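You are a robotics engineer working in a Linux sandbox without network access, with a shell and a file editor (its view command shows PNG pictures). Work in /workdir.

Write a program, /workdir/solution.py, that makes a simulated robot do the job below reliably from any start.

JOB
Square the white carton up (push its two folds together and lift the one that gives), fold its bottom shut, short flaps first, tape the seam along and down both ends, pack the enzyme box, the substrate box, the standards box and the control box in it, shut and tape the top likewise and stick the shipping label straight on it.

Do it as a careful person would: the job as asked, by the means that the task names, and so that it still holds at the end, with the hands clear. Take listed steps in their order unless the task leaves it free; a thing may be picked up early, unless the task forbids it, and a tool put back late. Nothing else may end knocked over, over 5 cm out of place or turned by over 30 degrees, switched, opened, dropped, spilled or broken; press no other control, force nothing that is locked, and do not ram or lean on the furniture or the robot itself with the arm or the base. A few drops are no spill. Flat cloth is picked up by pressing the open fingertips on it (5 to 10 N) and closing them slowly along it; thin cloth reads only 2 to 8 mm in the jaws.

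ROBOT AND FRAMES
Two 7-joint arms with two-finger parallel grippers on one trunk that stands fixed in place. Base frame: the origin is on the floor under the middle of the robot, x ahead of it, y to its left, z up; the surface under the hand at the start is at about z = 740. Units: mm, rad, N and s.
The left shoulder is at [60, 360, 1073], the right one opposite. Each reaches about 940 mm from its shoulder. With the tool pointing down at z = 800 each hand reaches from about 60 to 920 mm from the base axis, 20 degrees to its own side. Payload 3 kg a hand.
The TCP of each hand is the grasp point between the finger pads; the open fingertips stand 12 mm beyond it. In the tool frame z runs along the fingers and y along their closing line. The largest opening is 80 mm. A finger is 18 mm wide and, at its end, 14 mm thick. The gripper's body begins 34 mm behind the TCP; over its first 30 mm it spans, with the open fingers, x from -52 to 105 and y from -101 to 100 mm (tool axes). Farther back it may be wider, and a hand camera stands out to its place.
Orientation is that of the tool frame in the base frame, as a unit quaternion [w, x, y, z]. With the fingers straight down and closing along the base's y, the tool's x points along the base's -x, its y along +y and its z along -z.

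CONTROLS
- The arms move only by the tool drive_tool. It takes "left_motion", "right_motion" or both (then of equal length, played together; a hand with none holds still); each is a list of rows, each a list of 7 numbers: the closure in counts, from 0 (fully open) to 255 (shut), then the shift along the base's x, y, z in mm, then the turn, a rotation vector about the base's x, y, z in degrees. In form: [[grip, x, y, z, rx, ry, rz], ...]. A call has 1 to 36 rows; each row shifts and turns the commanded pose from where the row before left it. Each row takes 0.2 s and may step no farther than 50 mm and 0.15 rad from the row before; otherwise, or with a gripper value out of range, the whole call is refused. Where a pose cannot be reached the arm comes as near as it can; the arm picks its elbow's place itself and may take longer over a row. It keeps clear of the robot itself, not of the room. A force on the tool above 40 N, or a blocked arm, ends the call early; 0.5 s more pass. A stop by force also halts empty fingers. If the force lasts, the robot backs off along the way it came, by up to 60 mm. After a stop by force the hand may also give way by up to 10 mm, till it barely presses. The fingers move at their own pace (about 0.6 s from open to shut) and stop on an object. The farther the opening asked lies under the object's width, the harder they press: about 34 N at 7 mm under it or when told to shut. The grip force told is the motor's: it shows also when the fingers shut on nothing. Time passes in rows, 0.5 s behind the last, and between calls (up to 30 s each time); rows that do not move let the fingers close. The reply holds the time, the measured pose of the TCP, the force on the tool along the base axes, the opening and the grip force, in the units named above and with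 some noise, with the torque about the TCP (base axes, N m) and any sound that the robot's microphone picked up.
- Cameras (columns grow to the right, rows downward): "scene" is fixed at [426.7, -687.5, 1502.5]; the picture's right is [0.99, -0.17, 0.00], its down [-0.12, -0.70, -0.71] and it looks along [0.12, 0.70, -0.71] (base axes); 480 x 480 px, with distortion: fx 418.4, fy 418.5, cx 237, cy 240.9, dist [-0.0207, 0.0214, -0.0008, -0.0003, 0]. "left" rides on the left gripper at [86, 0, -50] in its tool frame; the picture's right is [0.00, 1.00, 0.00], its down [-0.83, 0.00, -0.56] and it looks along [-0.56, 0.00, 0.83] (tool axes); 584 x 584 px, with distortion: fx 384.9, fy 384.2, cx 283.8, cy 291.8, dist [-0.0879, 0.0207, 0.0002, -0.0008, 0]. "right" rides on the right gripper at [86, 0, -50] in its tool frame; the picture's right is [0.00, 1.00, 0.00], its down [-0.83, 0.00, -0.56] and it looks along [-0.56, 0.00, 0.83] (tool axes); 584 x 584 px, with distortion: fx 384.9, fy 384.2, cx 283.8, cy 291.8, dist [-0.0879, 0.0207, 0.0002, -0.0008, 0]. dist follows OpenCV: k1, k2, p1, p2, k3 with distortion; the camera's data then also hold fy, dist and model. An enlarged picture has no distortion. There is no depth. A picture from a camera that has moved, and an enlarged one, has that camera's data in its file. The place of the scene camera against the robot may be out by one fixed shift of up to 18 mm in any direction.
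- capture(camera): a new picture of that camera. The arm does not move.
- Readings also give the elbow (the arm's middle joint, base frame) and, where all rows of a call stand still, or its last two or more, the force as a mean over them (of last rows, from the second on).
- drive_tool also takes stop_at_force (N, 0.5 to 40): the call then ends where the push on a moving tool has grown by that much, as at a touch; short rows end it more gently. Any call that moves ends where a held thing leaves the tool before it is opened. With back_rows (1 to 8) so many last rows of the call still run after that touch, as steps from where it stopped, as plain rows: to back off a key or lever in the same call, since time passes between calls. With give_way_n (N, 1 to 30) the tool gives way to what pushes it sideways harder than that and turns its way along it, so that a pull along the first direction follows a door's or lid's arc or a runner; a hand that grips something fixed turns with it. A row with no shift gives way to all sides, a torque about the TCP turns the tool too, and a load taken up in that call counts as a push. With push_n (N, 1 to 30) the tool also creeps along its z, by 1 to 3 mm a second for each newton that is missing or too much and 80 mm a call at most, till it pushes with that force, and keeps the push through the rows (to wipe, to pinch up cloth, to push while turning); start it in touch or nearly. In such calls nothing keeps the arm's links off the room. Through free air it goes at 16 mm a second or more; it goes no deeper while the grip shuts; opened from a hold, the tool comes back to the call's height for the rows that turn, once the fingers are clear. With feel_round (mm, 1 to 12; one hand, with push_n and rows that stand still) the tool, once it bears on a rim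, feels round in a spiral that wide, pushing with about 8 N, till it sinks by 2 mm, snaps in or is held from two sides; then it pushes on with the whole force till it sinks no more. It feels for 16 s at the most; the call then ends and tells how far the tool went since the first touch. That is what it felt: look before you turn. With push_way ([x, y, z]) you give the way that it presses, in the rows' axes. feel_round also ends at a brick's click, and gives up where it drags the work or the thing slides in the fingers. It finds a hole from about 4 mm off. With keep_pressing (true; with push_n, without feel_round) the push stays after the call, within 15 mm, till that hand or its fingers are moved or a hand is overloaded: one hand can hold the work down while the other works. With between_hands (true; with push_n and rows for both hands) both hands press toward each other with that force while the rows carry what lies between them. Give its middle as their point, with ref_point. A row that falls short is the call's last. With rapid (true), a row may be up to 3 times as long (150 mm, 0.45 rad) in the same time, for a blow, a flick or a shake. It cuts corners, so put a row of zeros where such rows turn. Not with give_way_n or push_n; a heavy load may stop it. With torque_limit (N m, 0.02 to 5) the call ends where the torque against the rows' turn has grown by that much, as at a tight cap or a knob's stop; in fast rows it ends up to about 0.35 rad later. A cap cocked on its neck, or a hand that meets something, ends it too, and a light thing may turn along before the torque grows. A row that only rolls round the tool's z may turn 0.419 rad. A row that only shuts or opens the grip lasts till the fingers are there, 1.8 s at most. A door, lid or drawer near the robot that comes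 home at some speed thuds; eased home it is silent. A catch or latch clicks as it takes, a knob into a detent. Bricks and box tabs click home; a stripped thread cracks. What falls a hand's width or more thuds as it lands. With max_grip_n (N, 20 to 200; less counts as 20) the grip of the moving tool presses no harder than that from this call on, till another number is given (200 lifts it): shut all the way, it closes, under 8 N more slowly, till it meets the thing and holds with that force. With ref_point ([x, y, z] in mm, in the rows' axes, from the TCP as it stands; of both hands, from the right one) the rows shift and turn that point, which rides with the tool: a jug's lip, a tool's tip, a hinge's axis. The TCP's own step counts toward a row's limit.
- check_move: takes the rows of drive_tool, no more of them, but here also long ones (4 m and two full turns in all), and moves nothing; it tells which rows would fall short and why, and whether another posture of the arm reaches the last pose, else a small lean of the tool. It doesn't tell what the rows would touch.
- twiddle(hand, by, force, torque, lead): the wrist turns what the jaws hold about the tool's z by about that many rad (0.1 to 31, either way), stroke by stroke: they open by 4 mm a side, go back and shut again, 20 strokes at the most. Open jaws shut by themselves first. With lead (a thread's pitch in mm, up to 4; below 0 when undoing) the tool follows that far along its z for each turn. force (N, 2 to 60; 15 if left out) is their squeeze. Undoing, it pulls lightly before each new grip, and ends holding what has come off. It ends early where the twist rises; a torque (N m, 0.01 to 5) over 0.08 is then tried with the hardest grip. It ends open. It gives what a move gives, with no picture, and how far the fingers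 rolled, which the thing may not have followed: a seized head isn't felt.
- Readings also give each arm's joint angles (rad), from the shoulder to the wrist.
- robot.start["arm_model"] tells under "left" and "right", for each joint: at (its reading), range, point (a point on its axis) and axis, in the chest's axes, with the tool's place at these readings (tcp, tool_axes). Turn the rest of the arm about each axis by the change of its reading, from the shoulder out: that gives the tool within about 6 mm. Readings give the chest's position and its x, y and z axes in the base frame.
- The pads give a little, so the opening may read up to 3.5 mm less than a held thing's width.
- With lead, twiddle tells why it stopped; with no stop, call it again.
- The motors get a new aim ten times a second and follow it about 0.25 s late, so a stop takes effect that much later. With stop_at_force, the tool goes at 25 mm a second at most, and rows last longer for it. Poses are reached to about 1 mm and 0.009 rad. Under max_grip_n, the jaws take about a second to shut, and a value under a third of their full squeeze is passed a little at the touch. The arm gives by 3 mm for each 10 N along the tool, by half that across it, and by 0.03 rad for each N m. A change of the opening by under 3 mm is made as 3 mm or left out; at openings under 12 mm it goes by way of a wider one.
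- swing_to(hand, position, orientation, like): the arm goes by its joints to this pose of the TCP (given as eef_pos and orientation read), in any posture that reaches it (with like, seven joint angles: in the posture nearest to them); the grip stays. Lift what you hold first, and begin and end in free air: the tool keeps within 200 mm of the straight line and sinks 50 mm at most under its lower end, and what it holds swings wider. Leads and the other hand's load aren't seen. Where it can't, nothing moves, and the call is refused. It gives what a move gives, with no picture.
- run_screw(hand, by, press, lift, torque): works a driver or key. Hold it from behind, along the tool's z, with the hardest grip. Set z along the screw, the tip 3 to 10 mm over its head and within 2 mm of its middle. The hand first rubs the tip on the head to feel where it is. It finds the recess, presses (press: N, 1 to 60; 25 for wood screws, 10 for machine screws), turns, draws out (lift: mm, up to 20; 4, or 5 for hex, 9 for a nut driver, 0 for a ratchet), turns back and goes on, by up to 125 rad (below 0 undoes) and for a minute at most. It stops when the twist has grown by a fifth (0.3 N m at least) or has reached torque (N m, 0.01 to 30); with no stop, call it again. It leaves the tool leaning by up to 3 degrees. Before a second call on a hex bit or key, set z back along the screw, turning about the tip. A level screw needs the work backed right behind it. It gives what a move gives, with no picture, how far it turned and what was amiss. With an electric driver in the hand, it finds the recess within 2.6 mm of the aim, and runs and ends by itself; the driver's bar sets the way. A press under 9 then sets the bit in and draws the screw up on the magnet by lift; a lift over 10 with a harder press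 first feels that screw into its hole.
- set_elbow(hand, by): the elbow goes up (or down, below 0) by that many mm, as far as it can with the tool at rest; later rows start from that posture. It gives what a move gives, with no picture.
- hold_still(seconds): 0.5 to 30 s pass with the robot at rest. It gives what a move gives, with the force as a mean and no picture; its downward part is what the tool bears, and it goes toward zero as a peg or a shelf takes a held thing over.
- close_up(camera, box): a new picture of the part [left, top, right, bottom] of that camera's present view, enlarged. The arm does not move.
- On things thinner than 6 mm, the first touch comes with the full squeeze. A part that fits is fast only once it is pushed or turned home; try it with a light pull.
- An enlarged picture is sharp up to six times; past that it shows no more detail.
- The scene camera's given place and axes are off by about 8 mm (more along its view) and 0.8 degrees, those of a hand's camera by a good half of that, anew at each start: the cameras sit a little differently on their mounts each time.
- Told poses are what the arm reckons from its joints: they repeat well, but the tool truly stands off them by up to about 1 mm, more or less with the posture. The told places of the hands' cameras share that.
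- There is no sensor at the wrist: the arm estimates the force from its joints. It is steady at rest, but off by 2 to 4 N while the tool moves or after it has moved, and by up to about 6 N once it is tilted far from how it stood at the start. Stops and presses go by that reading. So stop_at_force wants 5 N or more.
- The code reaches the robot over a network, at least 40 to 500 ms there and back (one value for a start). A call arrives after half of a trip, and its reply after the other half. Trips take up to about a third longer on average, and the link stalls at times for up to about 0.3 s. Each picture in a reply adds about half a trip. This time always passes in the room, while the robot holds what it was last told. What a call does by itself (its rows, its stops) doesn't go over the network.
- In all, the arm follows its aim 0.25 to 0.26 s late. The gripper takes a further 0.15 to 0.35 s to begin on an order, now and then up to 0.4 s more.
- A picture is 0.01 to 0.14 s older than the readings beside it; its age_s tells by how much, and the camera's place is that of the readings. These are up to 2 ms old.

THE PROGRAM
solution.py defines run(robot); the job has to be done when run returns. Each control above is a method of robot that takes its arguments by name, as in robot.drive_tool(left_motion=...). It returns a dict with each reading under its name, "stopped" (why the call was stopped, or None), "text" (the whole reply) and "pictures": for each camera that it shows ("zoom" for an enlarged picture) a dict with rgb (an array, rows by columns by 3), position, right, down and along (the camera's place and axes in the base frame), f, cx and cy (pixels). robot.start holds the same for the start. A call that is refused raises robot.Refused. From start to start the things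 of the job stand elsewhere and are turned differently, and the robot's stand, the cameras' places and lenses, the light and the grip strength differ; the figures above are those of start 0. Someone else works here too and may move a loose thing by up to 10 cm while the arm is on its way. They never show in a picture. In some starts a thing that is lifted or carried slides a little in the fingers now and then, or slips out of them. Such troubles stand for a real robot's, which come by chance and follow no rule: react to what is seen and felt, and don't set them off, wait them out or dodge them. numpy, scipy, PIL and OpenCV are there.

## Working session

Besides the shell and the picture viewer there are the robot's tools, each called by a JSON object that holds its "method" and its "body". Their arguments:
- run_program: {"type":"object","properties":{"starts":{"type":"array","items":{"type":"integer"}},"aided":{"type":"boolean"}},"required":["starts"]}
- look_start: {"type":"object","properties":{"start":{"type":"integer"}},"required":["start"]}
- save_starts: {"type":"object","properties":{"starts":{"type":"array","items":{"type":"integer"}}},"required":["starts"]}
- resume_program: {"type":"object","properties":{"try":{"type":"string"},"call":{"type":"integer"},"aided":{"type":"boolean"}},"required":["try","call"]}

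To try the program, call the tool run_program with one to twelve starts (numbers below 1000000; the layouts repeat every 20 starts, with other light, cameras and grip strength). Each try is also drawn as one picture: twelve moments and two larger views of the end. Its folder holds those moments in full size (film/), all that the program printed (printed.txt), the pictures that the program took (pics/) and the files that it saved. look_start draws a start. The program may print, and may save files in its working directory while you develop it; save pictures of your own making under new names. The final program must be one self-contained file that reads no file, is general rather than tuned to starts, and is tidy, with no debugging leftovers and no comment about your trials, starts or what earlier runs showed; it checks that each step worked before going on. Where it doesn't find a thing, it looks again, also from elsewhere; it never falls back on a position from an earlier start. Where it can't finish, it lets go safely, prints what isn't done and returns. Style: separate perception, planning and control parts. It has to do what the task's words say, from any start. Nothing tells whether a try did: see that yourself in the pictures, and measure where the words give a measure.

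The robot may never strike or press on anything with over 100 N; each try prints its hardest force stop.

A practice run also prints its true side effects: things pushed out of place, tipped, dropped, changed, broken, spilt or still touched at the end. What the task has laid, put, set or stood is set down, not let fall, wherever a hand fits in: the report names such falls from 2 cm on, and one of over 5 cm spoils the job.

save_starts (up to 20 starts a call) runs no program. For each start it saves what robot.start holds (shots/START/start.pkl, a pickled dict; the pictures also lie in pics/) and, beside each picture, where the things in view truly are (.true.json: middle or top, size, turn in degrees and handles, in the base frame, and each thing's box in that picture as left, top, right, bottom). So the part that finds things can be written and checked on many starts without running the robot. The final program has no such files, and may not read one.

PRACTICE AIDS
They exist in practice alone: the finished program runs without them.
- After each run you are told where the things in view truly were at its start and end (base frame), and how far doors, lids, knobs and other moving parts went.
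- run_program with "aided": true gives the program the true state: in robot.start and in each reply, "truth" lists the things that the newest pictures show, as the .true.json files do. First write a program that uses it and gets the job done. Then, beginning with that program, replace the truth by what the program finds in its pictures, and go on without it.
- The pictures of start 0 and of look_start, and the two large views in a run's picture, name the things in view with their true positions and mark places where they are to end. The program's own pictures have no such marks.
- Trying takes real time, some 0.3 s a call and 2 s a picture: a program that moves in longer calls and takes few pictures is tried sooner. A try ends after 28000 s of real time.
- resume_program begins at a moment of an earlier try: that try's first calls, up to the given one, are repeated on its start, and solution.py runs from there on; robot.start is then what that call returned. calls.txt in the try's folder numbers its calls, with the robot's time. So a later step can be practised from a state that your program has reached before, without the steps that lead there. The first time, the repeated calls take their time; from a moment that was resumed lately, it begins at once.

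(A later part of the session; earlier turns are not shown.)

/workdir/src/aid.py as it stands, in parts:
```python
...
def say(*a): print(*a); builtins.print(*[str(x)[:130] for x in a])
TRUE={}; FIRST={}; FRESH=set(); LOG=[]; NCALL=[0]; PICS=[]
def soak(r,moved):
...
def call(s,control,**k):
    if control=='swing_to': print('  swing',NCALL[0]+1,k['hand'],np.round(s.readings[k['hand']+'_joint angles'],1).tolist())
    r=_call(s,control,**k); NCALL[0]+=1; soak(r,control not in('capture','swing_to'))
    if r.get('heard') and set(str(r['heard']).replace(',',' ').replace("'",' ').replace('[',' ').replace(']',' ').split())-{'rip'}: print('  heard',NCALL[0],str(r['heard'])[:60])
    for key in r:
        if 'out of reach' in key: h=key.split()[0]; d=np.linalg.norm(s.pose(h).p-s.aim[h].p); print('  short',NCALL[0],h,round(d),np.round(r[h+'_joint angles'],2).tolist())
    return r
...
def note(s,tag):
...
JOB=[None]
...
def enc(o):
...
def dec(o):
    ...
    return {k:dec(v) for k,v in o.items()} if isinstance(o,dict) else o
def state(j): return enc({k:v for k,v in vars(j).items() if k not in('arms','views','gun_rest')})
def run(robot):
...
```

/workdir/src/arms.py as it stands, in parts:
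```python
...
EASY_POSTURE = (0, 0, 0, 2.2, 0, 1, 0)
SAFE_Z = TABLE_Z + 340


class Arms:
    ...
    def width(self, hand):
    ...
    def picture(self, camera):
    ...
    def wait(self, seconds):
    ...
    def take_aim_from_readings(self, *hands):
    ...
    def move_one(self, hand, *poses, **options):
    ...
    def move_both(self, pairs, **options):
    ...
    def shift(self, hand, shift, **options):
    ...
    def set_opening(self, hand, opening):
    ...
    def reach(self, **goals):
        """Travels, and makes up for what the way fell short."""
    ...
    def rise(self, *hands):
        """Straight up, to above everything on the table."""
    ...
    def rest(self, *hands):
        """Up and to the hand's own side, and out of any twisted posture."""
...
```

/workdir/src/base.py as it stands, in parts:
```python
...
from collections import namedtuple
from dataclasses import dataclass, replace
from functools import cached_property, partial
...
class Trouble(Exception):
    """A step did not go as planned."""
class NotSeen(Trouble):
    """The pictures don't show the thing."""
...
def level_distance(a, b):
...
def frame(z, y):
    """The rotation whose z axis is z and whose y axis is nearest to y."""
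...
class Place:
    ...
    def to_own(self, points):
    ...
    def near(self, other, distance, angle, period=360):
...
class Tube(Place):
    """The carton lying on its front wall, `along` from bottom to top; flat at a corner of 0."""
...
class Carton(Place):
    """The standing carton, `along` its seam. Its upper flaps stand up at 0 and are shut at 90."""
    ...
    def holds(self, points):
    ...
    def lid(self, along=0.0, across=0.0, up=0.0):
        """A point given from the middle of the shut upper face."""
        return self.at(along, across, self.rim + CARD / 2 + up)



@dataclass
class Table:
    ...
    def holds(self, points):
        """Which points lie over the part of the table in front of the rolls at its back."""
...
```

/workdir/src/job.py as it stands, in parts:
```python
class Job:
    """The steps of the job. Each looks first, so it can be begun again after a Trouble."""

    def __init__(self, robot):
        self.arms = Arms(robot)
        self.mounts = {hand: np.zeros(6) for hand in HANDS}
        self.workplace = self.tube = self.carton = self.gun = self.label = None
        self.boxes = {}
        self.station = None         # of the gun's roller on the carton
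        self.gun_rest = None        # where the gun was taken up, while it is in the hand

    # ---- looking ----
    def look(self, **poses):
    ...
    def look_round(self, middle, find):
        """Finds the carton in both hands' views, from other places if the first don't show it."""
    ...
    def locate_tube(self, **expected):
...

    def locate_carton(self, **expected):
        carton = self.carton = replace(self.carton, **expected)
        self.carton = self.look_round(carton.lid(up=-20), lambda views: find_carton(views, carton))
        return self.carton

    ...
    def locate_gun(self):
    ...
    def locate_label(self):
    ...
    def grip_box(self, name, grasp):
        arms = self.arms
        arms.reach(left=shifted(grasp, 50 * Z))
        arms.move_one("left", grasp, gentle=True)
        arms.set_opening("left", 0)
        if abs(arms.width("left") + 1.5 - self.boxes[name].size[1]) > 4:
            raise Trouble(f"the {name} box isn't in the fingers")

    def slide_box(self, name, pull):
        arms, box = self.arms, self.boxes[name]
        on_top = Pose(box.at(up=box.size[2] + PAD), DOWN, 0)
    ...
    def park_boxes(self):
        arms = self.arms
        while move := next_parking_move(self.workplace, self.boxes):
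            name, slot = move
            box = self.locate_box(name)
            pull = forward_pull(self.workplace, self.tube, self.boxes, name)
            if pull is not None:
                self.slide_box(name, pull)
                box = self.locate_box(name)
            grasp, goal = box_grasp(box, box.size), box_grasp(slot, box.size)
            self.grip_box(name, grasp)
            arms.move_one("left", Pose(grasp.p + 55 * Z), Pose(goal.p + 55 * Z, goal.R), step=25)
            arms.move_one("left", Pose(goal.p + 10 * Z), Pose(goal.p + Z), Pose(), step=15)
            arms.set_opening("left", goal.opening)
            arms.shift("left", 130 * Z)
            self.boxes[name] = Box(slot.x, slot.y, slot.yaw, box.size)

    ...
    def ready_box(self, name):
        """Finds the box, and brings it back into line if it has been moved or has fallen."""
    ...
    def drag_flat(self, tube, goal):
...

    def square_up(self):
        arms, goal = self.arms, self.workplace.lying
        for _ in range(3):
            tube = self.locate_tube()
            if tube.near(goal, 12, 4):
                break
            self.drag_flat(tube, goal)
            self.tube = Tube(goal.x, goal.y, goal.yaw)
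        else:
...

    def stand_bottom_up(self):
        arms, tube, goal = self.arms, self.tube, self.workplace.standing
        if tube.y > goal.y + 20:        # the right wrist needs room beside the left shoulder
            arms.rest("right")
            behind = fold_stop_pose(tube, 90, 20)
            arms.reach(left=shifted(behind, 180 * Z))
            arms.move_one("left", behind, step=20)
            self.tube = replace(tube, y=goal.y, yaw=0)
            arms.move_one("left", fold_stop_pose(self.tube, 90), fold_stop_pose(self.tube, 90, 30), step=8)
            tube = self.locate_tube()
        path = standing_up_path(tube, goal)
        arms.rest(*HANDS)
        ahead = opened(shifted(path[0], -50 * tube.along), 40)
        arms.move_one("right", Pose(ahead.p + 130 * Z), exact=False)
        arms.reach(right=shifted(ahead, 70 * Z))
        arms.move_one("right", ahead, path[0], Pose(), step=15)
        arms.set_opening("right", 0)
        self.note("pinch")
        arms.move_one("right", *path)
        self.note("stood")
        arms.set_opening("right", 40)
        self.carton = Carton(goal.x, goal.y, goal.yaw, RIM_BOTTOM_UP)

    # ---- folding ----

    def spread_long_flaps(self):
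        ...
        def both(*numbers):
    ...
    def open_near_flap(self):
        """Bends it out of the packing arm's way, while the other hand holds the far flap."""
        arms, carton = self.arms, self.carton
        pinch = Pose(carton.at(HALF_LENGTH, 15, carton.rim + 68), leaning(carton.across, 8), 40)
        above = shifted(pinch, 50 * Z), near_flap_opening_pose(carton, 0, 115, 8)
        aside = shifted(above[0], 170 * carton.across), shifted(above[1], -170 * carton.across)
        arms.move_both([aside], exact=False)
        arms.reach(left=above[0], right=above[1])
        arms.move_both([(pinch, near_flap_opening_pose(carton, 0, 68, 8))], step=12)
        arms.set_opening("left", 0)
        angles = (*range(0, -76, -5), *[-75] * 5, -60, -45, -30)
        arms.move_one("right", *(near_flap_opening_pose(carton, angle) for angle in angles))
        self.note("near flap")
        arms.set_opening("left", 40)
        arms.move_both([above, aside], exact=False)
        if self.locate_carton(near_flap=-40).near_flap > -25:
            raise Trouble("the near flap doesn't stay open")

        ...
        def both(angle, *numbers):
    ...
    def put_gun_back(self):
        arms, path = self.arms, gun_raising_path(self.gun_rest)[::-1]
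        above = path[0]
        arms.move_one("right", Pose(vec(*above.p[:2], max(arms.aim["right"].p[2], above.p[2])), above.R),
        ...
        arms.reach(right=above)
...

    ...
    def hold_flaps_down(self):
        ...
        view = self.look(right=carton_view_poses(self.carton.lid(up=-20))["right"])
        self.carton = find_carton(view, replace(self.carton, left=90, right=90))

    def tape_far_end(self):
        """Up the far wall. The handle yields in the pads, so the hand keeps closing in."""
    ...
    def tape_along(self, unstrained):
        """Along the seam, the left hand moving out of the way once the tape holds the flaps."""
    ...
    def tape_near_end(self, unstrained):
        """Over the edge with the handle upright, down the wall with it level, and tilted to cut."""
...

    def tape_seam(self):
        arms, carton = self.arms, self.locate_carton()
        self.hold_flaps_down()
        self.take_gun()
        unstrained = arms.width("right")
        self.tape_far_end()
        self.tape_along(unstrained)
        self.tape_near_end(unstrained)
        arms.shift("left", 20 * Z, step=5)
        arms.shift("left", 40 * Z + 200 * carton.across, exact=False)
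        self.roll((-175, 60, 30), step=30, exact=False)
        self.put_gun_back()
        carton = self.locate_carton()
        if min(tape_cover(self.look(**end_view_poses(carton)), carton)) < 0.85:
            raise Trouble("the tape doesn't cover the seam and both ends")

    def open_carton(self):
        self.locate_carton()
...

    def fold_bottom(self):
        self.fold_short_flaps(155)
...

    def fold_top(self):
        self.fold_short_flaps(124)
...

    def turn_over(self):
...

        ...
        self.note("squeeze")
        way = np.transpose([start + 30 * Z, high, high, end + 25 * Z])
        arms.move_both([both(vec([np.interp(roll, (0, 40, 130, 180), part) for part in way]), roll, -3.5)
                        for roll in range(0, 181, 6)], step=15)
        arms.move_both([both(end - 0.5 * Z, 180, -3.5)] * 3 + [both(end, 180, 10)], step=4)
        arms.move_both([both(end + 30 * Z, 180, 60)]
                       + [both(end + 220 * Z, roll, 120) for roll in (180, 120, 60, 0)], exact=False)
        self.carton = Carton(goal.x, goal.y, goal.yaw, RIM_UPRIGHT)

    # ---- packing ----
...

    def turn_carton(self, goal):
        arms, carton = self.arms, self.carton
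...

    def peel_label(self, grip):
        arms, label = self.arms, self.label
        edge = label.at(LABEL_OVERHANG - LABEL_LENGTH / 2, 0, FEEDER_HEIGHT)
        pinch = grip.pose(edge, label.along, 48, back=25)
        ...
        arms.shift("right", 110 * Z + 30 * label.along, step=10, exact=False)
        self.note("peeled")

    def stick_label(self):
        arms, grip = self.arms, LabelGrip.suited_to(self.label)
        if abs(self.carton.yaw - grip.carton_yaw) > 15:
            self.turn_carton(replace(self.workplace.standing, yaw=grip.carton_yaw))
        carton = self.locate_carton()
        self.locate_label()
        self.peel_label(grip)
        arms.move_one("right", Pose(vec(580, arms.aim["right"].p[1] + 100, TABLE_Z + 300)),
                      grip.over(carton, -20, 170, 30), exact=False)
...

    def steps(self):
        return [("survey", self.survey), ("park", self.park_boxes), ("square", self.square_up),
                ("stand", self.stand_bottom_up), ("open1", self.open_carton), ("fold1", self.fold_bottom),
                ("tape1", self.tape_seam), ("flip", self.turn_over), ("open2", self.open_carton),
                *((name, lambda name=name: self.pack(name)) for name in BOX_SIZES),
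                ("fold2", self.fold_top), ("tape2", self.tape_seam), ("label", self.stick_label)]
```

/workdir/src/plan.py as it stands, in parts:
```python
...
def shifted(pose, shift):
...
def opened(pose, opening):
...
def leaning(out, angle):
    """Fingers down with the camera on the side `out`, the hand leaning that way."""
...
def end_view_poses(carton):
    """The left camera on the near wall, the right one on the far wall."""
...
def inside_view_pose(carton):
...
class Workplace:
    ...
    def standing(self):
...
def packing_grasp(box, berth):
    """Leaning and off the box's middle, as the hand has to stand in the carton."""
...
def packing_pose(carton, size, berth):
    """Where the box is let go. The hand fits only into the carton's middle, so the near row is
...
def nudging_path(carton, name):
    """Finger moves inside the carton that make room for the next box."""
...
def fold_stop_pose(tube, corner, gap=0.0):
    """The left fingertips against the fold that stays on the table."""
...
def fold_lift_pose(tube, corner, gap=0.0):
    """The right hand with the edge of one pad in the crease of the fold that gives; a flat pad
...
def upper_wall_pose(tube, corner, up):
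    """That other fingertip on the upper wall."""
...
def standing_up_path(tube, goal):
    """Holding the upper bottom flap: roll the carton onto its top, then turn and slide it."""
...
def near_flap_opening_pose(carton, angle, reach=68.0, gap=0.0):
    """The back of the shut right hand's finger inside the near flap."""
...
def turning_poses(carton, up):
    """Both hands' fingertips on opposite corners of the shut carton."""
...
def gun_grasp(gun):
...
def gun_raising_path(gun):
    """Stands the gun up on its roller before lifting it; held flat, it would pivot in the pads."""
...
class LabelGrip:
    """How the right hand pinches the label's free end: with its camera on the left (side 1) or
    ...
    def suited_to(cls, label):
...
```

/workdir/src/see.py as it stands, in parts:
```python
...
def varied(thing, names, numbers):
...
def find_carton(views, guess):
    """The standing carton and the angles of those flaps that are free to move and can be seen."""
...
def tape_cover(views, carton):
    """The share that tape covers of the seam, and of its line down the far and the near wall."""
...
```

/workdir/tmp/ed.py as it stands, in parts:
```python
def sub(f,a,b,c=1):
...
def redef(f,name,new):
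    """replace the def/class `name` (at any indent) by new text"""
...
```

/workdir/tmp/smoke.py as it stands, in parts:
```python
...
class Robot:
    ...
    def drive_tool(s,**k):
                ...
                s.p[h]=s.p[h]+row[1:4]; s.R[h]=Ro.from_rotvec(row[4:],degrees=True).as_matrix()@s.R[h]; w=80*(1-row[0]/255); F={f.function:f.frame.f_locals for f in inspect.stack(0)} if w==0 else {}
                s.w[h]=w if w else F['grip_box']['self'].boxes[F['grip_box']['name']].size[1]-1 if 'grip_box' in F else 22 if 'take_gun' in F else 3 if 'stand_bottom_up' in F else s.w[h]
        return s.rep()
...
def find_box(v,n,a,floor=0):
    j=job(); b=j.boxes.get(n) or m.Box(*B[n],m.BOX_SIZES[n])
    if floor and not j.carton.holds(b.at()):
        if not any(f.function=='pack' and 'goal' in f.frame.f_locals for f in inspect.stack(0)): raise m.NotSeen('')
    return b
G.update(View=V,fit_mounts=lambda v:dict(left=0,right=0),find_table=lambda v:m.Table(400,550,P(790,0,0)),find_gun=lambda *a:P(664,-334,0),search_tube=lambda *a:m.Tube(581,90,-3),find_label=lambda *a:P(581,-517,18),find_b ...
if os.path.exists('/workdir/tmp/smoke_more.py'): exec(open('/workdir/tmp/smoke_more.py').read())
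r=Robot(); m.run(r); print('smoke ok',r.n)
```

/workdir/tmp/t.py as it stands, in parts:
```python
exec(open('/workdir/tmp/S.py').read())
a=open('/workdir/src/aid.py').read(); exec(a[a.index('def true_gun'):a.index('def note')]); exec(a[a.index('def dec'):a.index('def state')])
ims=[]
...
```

```bash
cd /workdir && cp -r src tmp/src_070 && cat > tmp/e1.py <<'EOF'
import sys; sys.path.insert(0,'/workdir/tmp')
from ed import *
sub('base',"from dataclasses","from contextlib import contextmanager, suppress\nfrom dataclasses")
sub('base',"        return self.at(along, across, self.rim + CARD / 2 + up)\n\n\n\n","        return self.at(along, across, self.rim + CARD / 2 + up)\n\n\n")
sub('job','''    """The steps of the job. Each looks first, so it can be begun again after a Trouble."""''','''    """The steps of the job. Each ends with a check and can be begun again after a Trouble."""''')
sub('job','''        self.boxes = {}
        self.station = None         # of the gun's roller on the carton
        self.gun_rest = None        # where the gun was taken up, while it is in the hand
''','''        self.boxes, self.packed = {}, {}
        self.station = None         # of the gun's roller on the carton
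        self.label_grip = None      # once the label is in the fingers
''')
redef('job','grip_box','''
    @contextmanager
    def holding_box(self, name, grasp):
        """Grips the box. After a Trouble it is set down again where it was taken."""
        arms = self.arms
        arms.reach(left=shifted(grasp, 50 * Z))
        arms.move_one("left", grasp, gentle=True)
        arms.set_opening("left", 0)
        try:
            if abs(arms.width("left") + 1.5 - self.boxes[name].size[1]) > 4:
                raise Trouble(f"the {name} box isn't in the fingers")
            yield
        except Trouble:
            if arms.width("left") > 15:
                if level_distance(arms.aim["left"].p, grasp.p) > 10:
                    arms.rise("left")
                    arms.reach(left=Pose(grasp.p + 220 * Z, grasp.R))
                arms.move_one("left", Pose(grasp.p + 2 * Z, grasp.R), Pose(), step=12)
            arms.set_opening("left", grasp.opening)
            raise
''')
sub('job','''            self.grip_box(name, grasp)
            arms.move_one("left", Pose(grasp.p + 55 * Z), Pose(goal.p + 55 * Z, goal.R), step=25)
            arms.move_one("left", Pose(goal.p + 10 * Z), Pose(goal.p + Z), Pose(), step=15)
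''','''            with self.holding_box(name, grasp):
                arms.move_one("left", Pose(grasp.p + 55 * Z), Pose(goal.p + 55 * Z, goal.R), step=25)
                arms.move_one("left", Pose(goal.p + 10 * Z), Pose(goal.p + Z), Pose(), step=15)
''')
sub('job','''        self.grip_box(name, grasp)
        arms.move_one("left", *path, Pose(), step=6)
''','''        with self.holding_box(name, grasp):
            arms.move_one("left", *path, Pose(), step=6)
''')
redef('job','square_up','''
    def place_flat(self):
        goal = self.workplace.lying
        for _ in range(3):
            if self.locate_tube().near(goal, 12, 4):
                return
            self.drag_flat(self.tube, goal)
            self.tube = Tube(goal.x, goal.y, goal.yaw)
        raise Trouble("the flat carton doesn't lie where there is room")

    def square_up(self):
        """Pushes the folds together. The left hand does most of the way, to spare the right one's reach."""
        arms, start = self.arms, self.tube
        first = min(start.corner, 80)
        tube = self.tube = replace(start, y=min(start.y, self.workplace.standing.y))

        def at_folds(corner, gap=0.0):
            now = replace(tube, y=np.interp(cos(corner), (cos(88), cos(first)), (tube.y, start.y)))
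            return fold_stop_pose(now, corner, gap), fold_lift_pose(now, corner, gap)

        left, right = at_folds(first, 14)
        arms.reach(left=shifted(left, 180 * Z), right=shifted(right, 110 * Z))
        arms.move_both([(shifted(left, 8 * Z), shifted(right, 8 * Z))], step=15)
        arms.move_both([(left, right)], step=2)
        self.note("down")
        arms.move_both([at_folds(first)], step=2)
        arms.move_both([at_folds(corner) for corner in (8, 14, 20, 30, 45, 60, 70, 80, 88) if corner > first],
                       step=6, turn=3)
        arms.move_one("right", upper_wall_pose(tube, 88, -3), step=2)
        self.note("press")
        arms.move_one("left", Pose(arms.aim["left"].p + 20 * tube.across + 50 * Z),
                      Pose(tube.at(0, 300, 280), leaning(tube.across, 0)), step=20)
        # The creases spring back, so they are bent as far past square and held there.
        over = [upper_wall_pose(tube, corner, -3) for corner in np.linspace(88, 134, 20)]
        arms.move_one("right", *over)
        arms.wait(20)
        self.note("over")
        arms.move_one("right", *over[::-1])
        arms.shift("right", 20 * Z, step=5)
        if abs(self.locate_tube(corner=90).corner - 90) > 14:
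            raise Trouble("the carton doesn't stand square")
''')
redef('job','stand_bottom_up','''
    def stand_bottom_up(self):
        arms, tube, goal = self.arms, self.tube, self.workplace.standing
        path = standing_up_path(tube, goal)
        arms.rest(*HANDS)
        ahead = opened(shifted(path[0], -50 * tube.along), 40)
        arms.move_one("right", Pose(ahead.p + 130 * Z), exact=False)
        arms.reach(right=shifted(ahead, 70 * Z))
        arms.move_one("right", ahead, path[0], Pose(), step=15)
        with self.pinching_flap("right"):
            self.note("pinch")
            arms.move_one("right", *path)
            self.note("stood")
        self.locate_carton(Carton(goal.x, goal.y, goal.yaw, RIM_BOTTOM_UP))

    @contextmanager
    def pinching_flap(self, hand):
        self.arms.set_opening(hand, 0)
        try:
            if not 1.5 < self.arms.width(hand) < 8:
                raise Trouble("the flap isn't in the fingers")
            yield
        finally:
            self.arms.set_opening(hand, 40)
''')
redef('job','locate_carton','''
    def locate_carton(self, guess=None, **expected):
        guess = replace(guess or self.carton, **expected)
        self.carton = self.look_round(guess.lid(up=-20), lambda views: find_carton(views, guess))
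        return self.carton
''')
sub('job','''        arms.set_opening("left", 0)
        angles = (*range(0, -76, -5), *[-75] * 5, -60, -45, -30)
        arms.move_one("right", *(near_flap_opening_pose(carton, angle) for angle in angles))
        self.note("near flap")
        arms.set_opening("left", 40)
''','''        angles = (*range(0, -76, -5), *[-75] * 5, -60, -45, -30)
        with self.pinching_flap("left"):
            arms.move_one("right", *(near_flap_opening_pose(carton, angle) for angle in angles))
            self.note("near flap")
''')
redef('job','take_gun','''
    @contextmanager
    def holding_gun(self):
        """Takes the gun up, and afterwards puts it back where it first lay."""
        arms = self.arms
        grasp = gun_grasp(self.locate_gun())
        arms.reach(right=shifted(grasp, 40 * Z))
        arms.move_one("right", grasp, Pose(), step=8)
        arms.set_opening("right", 0)
        if abs(arms.width("right") - GUN_HANDLE_WIDTH) > 4:
            arms.set_opening("right", grasp.opening)
            raise Trouble("the tape gun isn't in the fingers")
        try:
            arms.move_one("right", *gun_raising_path(self.gun))
            self.note("raised")
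            yield
        except Trouble:
            arms.rise(*HANDS)
            raise
        finally:
            if arms.width("right") > 15:
                self.put_gun_back()
''')
sub('job',"gun_raising_path(self.gun_rest)[::-1]","gun_raising_path(self.workplace.gun)[::-1]")
sub('job',"        self.gun_rest = None\n","        self.gun = self.workplace.gun\n")
redef('job','tape_seam','''
    def tape_seam(self):
        arms = self.arms
        self.hold_flaps_down()
        with self.holding_gun():
            unstrained = arms.width("right")
            self.tape_far_end()
            self.tape_along(unstrained)
            self.tape_near_end(unstrained)
            arms.shift("left", 20 * Z, step=5)
            arms.shift("left", 40 * Z + 200 * self.carton.across, exact=False)
            self.roll((-175, 60, 30), step=30, exact=False)
        carton = self.locate_carton(left=90, right=90)
        if min(tape_cover(self.look(**end_view_poses(carton)), carton)) < 0.85:
            raise Trouble("the tape doesn't cover the seam and both ends")
''')
sub('job','''        self.carton = find_carton(view, replace(self.carton, left=90, right=90))
''','''        with suppress(NotSeen):
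            held = find_carton(view, replace(self.carton, left=90, right=90))
            self.carton = replace(self.carton, x=held.x, y=held.y, yaw=held.yaw)
''')
for n in('open_carton','fold_bottom','fold_top'): redef('job',n,'@@')
sub('job','@@\n\n','',3)
sub('job','''        way = np.transpose([start + 30 * Z, high, high, end + 25 * Z])
        arms.move_both([both(vec([np.interp(roll, (0, 40, 130, 180), part) for part in way]), roll, -3.5)
                        for roll in range(0, 181, 6)], step=15)
''','''        way = np.transpose([start + 30 * Z, high, high, end + 25 * Z])
        try:
            arms.move_both([both(vec([np.interp(roll, (0, 40, 130, 180), part) for part in way]), roll, -3.5)
                            for roll in range(0, 181, 6)], step=15)
        except Trouble:
            arms.move_both([both(high, 90, -3.5), both(high, 0, -3.5), both(start, 0, -3.5)], step=15, exact=False)
            raise
''')
sub('job',"        self.carton = Carton(goal.x, goal.y, goal.yaw, RIM_UPRIGHT)","        self.locate_carton(Carton(goal.x, goal.y, goal.yaw, RIM_UPRIGHT))")
redef('job','pack','''
    def put_in(self, name):
        arms, berth, carton = self.arms, BERTHS[name], self.carton
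        box = self.ready_box(name)
        grasp, goal = packing_grasp(box, berth), packing_pose(carton, box.size, berth)
        entry = shifted(goal, 35 * Z + (5 if berth.row == 0 else -6) * carton.along)
        off_edge = grasp.p - 70 * box.leftwards
        arms.reach(left=shifted(grasp, 150 * Z))
        with self.holding_box(name, grasp):
            arms.move_one("left", Pose(grasp.p + 6 * Z), Pose(off_edge + 20 * Z), step=12)
            arms.move_one("left", Pose(off_edge + 200 * Z), step=25)
            arms.reach(left=Pose(entry.p * (1, 1, 0) + (TABLE_Z + 240) * Z, goal.R))
            arms.move_one("left", entry, step=15)
            arms.move_one("left", shifted(goal, 22 * Z), goal, step=5)
        self.note("down")
        arms.set_opening("left", box.size[1] + (24 if berth.row == 0 else 12))
        arms.move_one("left", entry, *nudging_path(carton, name), step=8, turn=4)
        arms.shift("left", 180 * Z, step=25)

    def lies_inside(self, name):
        try:
            self.packed[name] = find_box(self.look(left=inside_view_pose(self.carton)), name, self.carton.holds, 5)
        except NotSeen:
            return False
        self.boxes.pop(name, None)
        return True

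    def pack(self, name):
        self.arms.rest(*HANDS)
        if not (self.retrying and self.lies_inside(name)):
            self.put_in(name)
            if not self.lies_inside(name):
                raise Trouble(f"the {name} box isn't in the carton")
        self.locate_carton()
''')
sub('job',"        self.boxes, self.packed = {}, {}\n","        self.boxes, self.packed = {}, {}\n        self.retrying = False\n")
redef('job','turn_carton','''
    def turn_for_label(self):
        arms, carton = self.arms, self.carton
        goal = replace(self.workplace.standing, yaw=LabelGrip.suited_to(self.label).carton_yaw)
        if carton.near(goal, 60, 15):
            return
        left, right = turning_poses(carton, 40)
        arms.rest(*HANDS)
        arms.move_both([(shifted(left, vec(0, 120, 100)), shifted(right, vec(0, -120, 100)))], exact=False)
        arms.reach(left=left, right=right)
        way = [varied(carton, PLACE, numbers)
               for numbers in np.linspace((carton.x, carton.y, carton.yaw), (goal.x, goal.y, goal.yaw), 25)]
        arms.move_both([turning_poses(place, -4) for place in way] + [turning_poses(way[-1], up) for up in (-4, 20)], step=8)
        if not self.locate_carton(way[-1]).near(goal, 60, 15):
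            raise Trouble("the carton didn't turn along")
''')
sub('job','''    def peel_label(self, grip):
        arms, label = self.arms, self.label
''','''    def peel_label(self):
        arms, label = self.arms, self.locate_label()
        grip = replace(LabelGrip.suited_to(label), side=1 if self.carton.yaw > 40 else -1)
''')
sub('job','''        self.note("peeled")
''','''        self.note("peeled")
        self.label_grip = grip
''')
sub('job','''        arms, grip = self.arms, LabelGrip.suited_to(self.label)
        if abs(self.carton.yaw - grip.carton_yaw) > 15:
            self.turn_carton(replace(self.workplace.standing, yaw=grip.carton_yaw))
        carton = self.locate_carton()
        self.locate_label()
        self.peel_label(grip)
''','''        arms, carton, grip = self.arms, self.carton, self.label_grip
''')
redef('job','let_go','''
    # ---- the whole ----

    def withdraw(self):
        """Takes the hands clear: first out from under any flap, then up."""
        arms = self.arms
        arms.wait(0.5)
        arms.take_aim_from_readings(*HANDS)
        for hand in HANDS:
            pose = arms.aim[hand]
            if self.carton and not self.carton.holds(pose.p) and level_distance(pose.p, self.carton.at()) < 220:
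                arms.shift(hand, -60 * pose.R[:, 2], step=15, exact=False)
        arms.rest(*HANDS)

    def attempt(self, step):
        """Does a step; after a Trouble it looks how things stand and begins again."""
        for tried in range(TRIES):
            self.retrying = tried > 0
            try:
                if self.retrying:
                    self.withdraw()
                    if self.carton:
                        self.locate_carton()
                    elif self.tube:
                        self.locate_tube()
                step()
                return True
            except Trouble as trouble:
                print(f"Trouble: {trouble}.")
        return False
''')
redef('job','steps','''
    def steps(self):
        def closing(face, near_angle):
            return [(f"fold the short flaps of the {face}", partial(self.fold_short_flaps, near_angle)),
                    (f"fold the long flaps of the {face}", self.fold_long_flaps),
                    (f"tape the {face}", self.tape_seam)]

        return [("find the things", self.survey), ("line the boxes up", self.park_boxes),
                ("bring the flat carton to hand", self.place_flat), ("square it up", self.square_up),
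                ("stand it bottom up", self.stand_bottom_up), ("spread the bottom's flaps", self.spread_long_flaps),
                *closing("bottom", 155),
                ("turn the carton over", self.turn_over), ("spread the top's flaps", self.spread_long_flaps),
                ("open the near flap", self.open_near_flap),
                *((f"pack the {name} box", partial(self.pack, name)) for name in BOX_SIZES),
                *closing("top", 124),
                ("turn the carton for the label", self.turn_for_label), ("peel the label off", self.peel_label),
                ("stick the label on", self.stick_label)]


def run(robot):
    job = Job(robot)
    steps = job.steps()
    while steps and job.attempt(steps[0][1]):
        del steps[0]
    with suppress(Trouble):
        job.withdraw()
    print("Not done: " + "; ".join(name for name, _ in steps) if steps else "The job is done.")
''')
sub('arms','SAFE_Z = TABLE_Z + 340','SAFE_Z = TABLE_Z + 340\nTRIES = 5')
# dev runner
s=open('/workdir/src/aid.py').read(); s=s[:s.index('def state(j)')]+'''def state(j): return enc({k:v for k,v in vars(j).items() if k not in('arms',)})
NAMES='survey park flat square stand open1 short1 long1 tape1 flip open2 near enzyme substrate standards control short2 long2 tape2 turn peel label'.split()
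_print=print
def print(*a):
    if str(a[0]).startswith('Trouble'): say('AGAIN',JOB[0].now,NCALL[0],a[0].replace('Trouble: ','').replace('the arm stopped: stopped in ','')[:80]); JOB[0].note(''); JOB[0].arms.picture('scene')
    else: _print(*a)
def run(robot):
    global TRIES
    soak(robot.start,True); j=JOB[0]=Job(robot); steps=list(zip(NAMES,[f for _,f in j.steps()],strict=True)); marks={}
    if FROM:
        d=pickle.loads(base64.b64decode(FROM[1])); vars(j).update(dec(d['state'])); NCALL[0]=d['call']; TRUE.update(d['true']); steps=steps[NAMES.index(FROM[0]):]
    try:
        for n,f in steps:
            j.now=n; j.arms.wait(.5); marks[n]=dict(call=NCALL[0],state=state(j),true=dict(TRUE)); print(n,NCALL[0],j.arms.readings['time'])
            if n==UPTO: return
            if not j.attempt(f): say('FAILED',n); return
        if 'shipping label' in TRUE: t=TRUE['shipping label']; say('label',j.carton.to_own(vec(t['centre'])),round(t['yaw']+90-j.carton.yaw,1),t['foot_top_z'])
        j.withdraw()
    finally:
        pickle.dump(dict(marks=marks,log=LOG),open('log.pkl','wb'))
'''
s=s.replace("    for key in r:\n","    if r.get('stopped'): print('  STOP',NCALL[0],r['stopped'][:90],*[np.round(r[h+'_eef_pos']) for h in HANDS])\n    for key in r:\n")
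open('/workdir/src/aid.py','w').write(s)
sub('tmp/smoke.py',"F['grip_box']['self'].boxes[F['grip_box']['name']].size[1]-1 if 'grip_box' in F else 22 if 'take_gun' in F else 3 if 'stand_bottom_up' in F","F['holding_box']['self'].boxes[F['holding_box']['name']].size[1]-1 if 'holding_box' in F else 22 if 'holding_gun' in F else 3 if 'pinching_flap' in F")
sub('tmp/smoke.py',"""    if floor and not j.carton.holds(b.at()):
        if not any(f.function=='pack' and 'goal' in f.frame.f_locals for f in inspect.stack(0)): raise m.NotSeen('')
""","")
EOF
python3 tmp/e1.py && ./b && python3 tmp/smoke.py
```

```text
smoke ok 479
```

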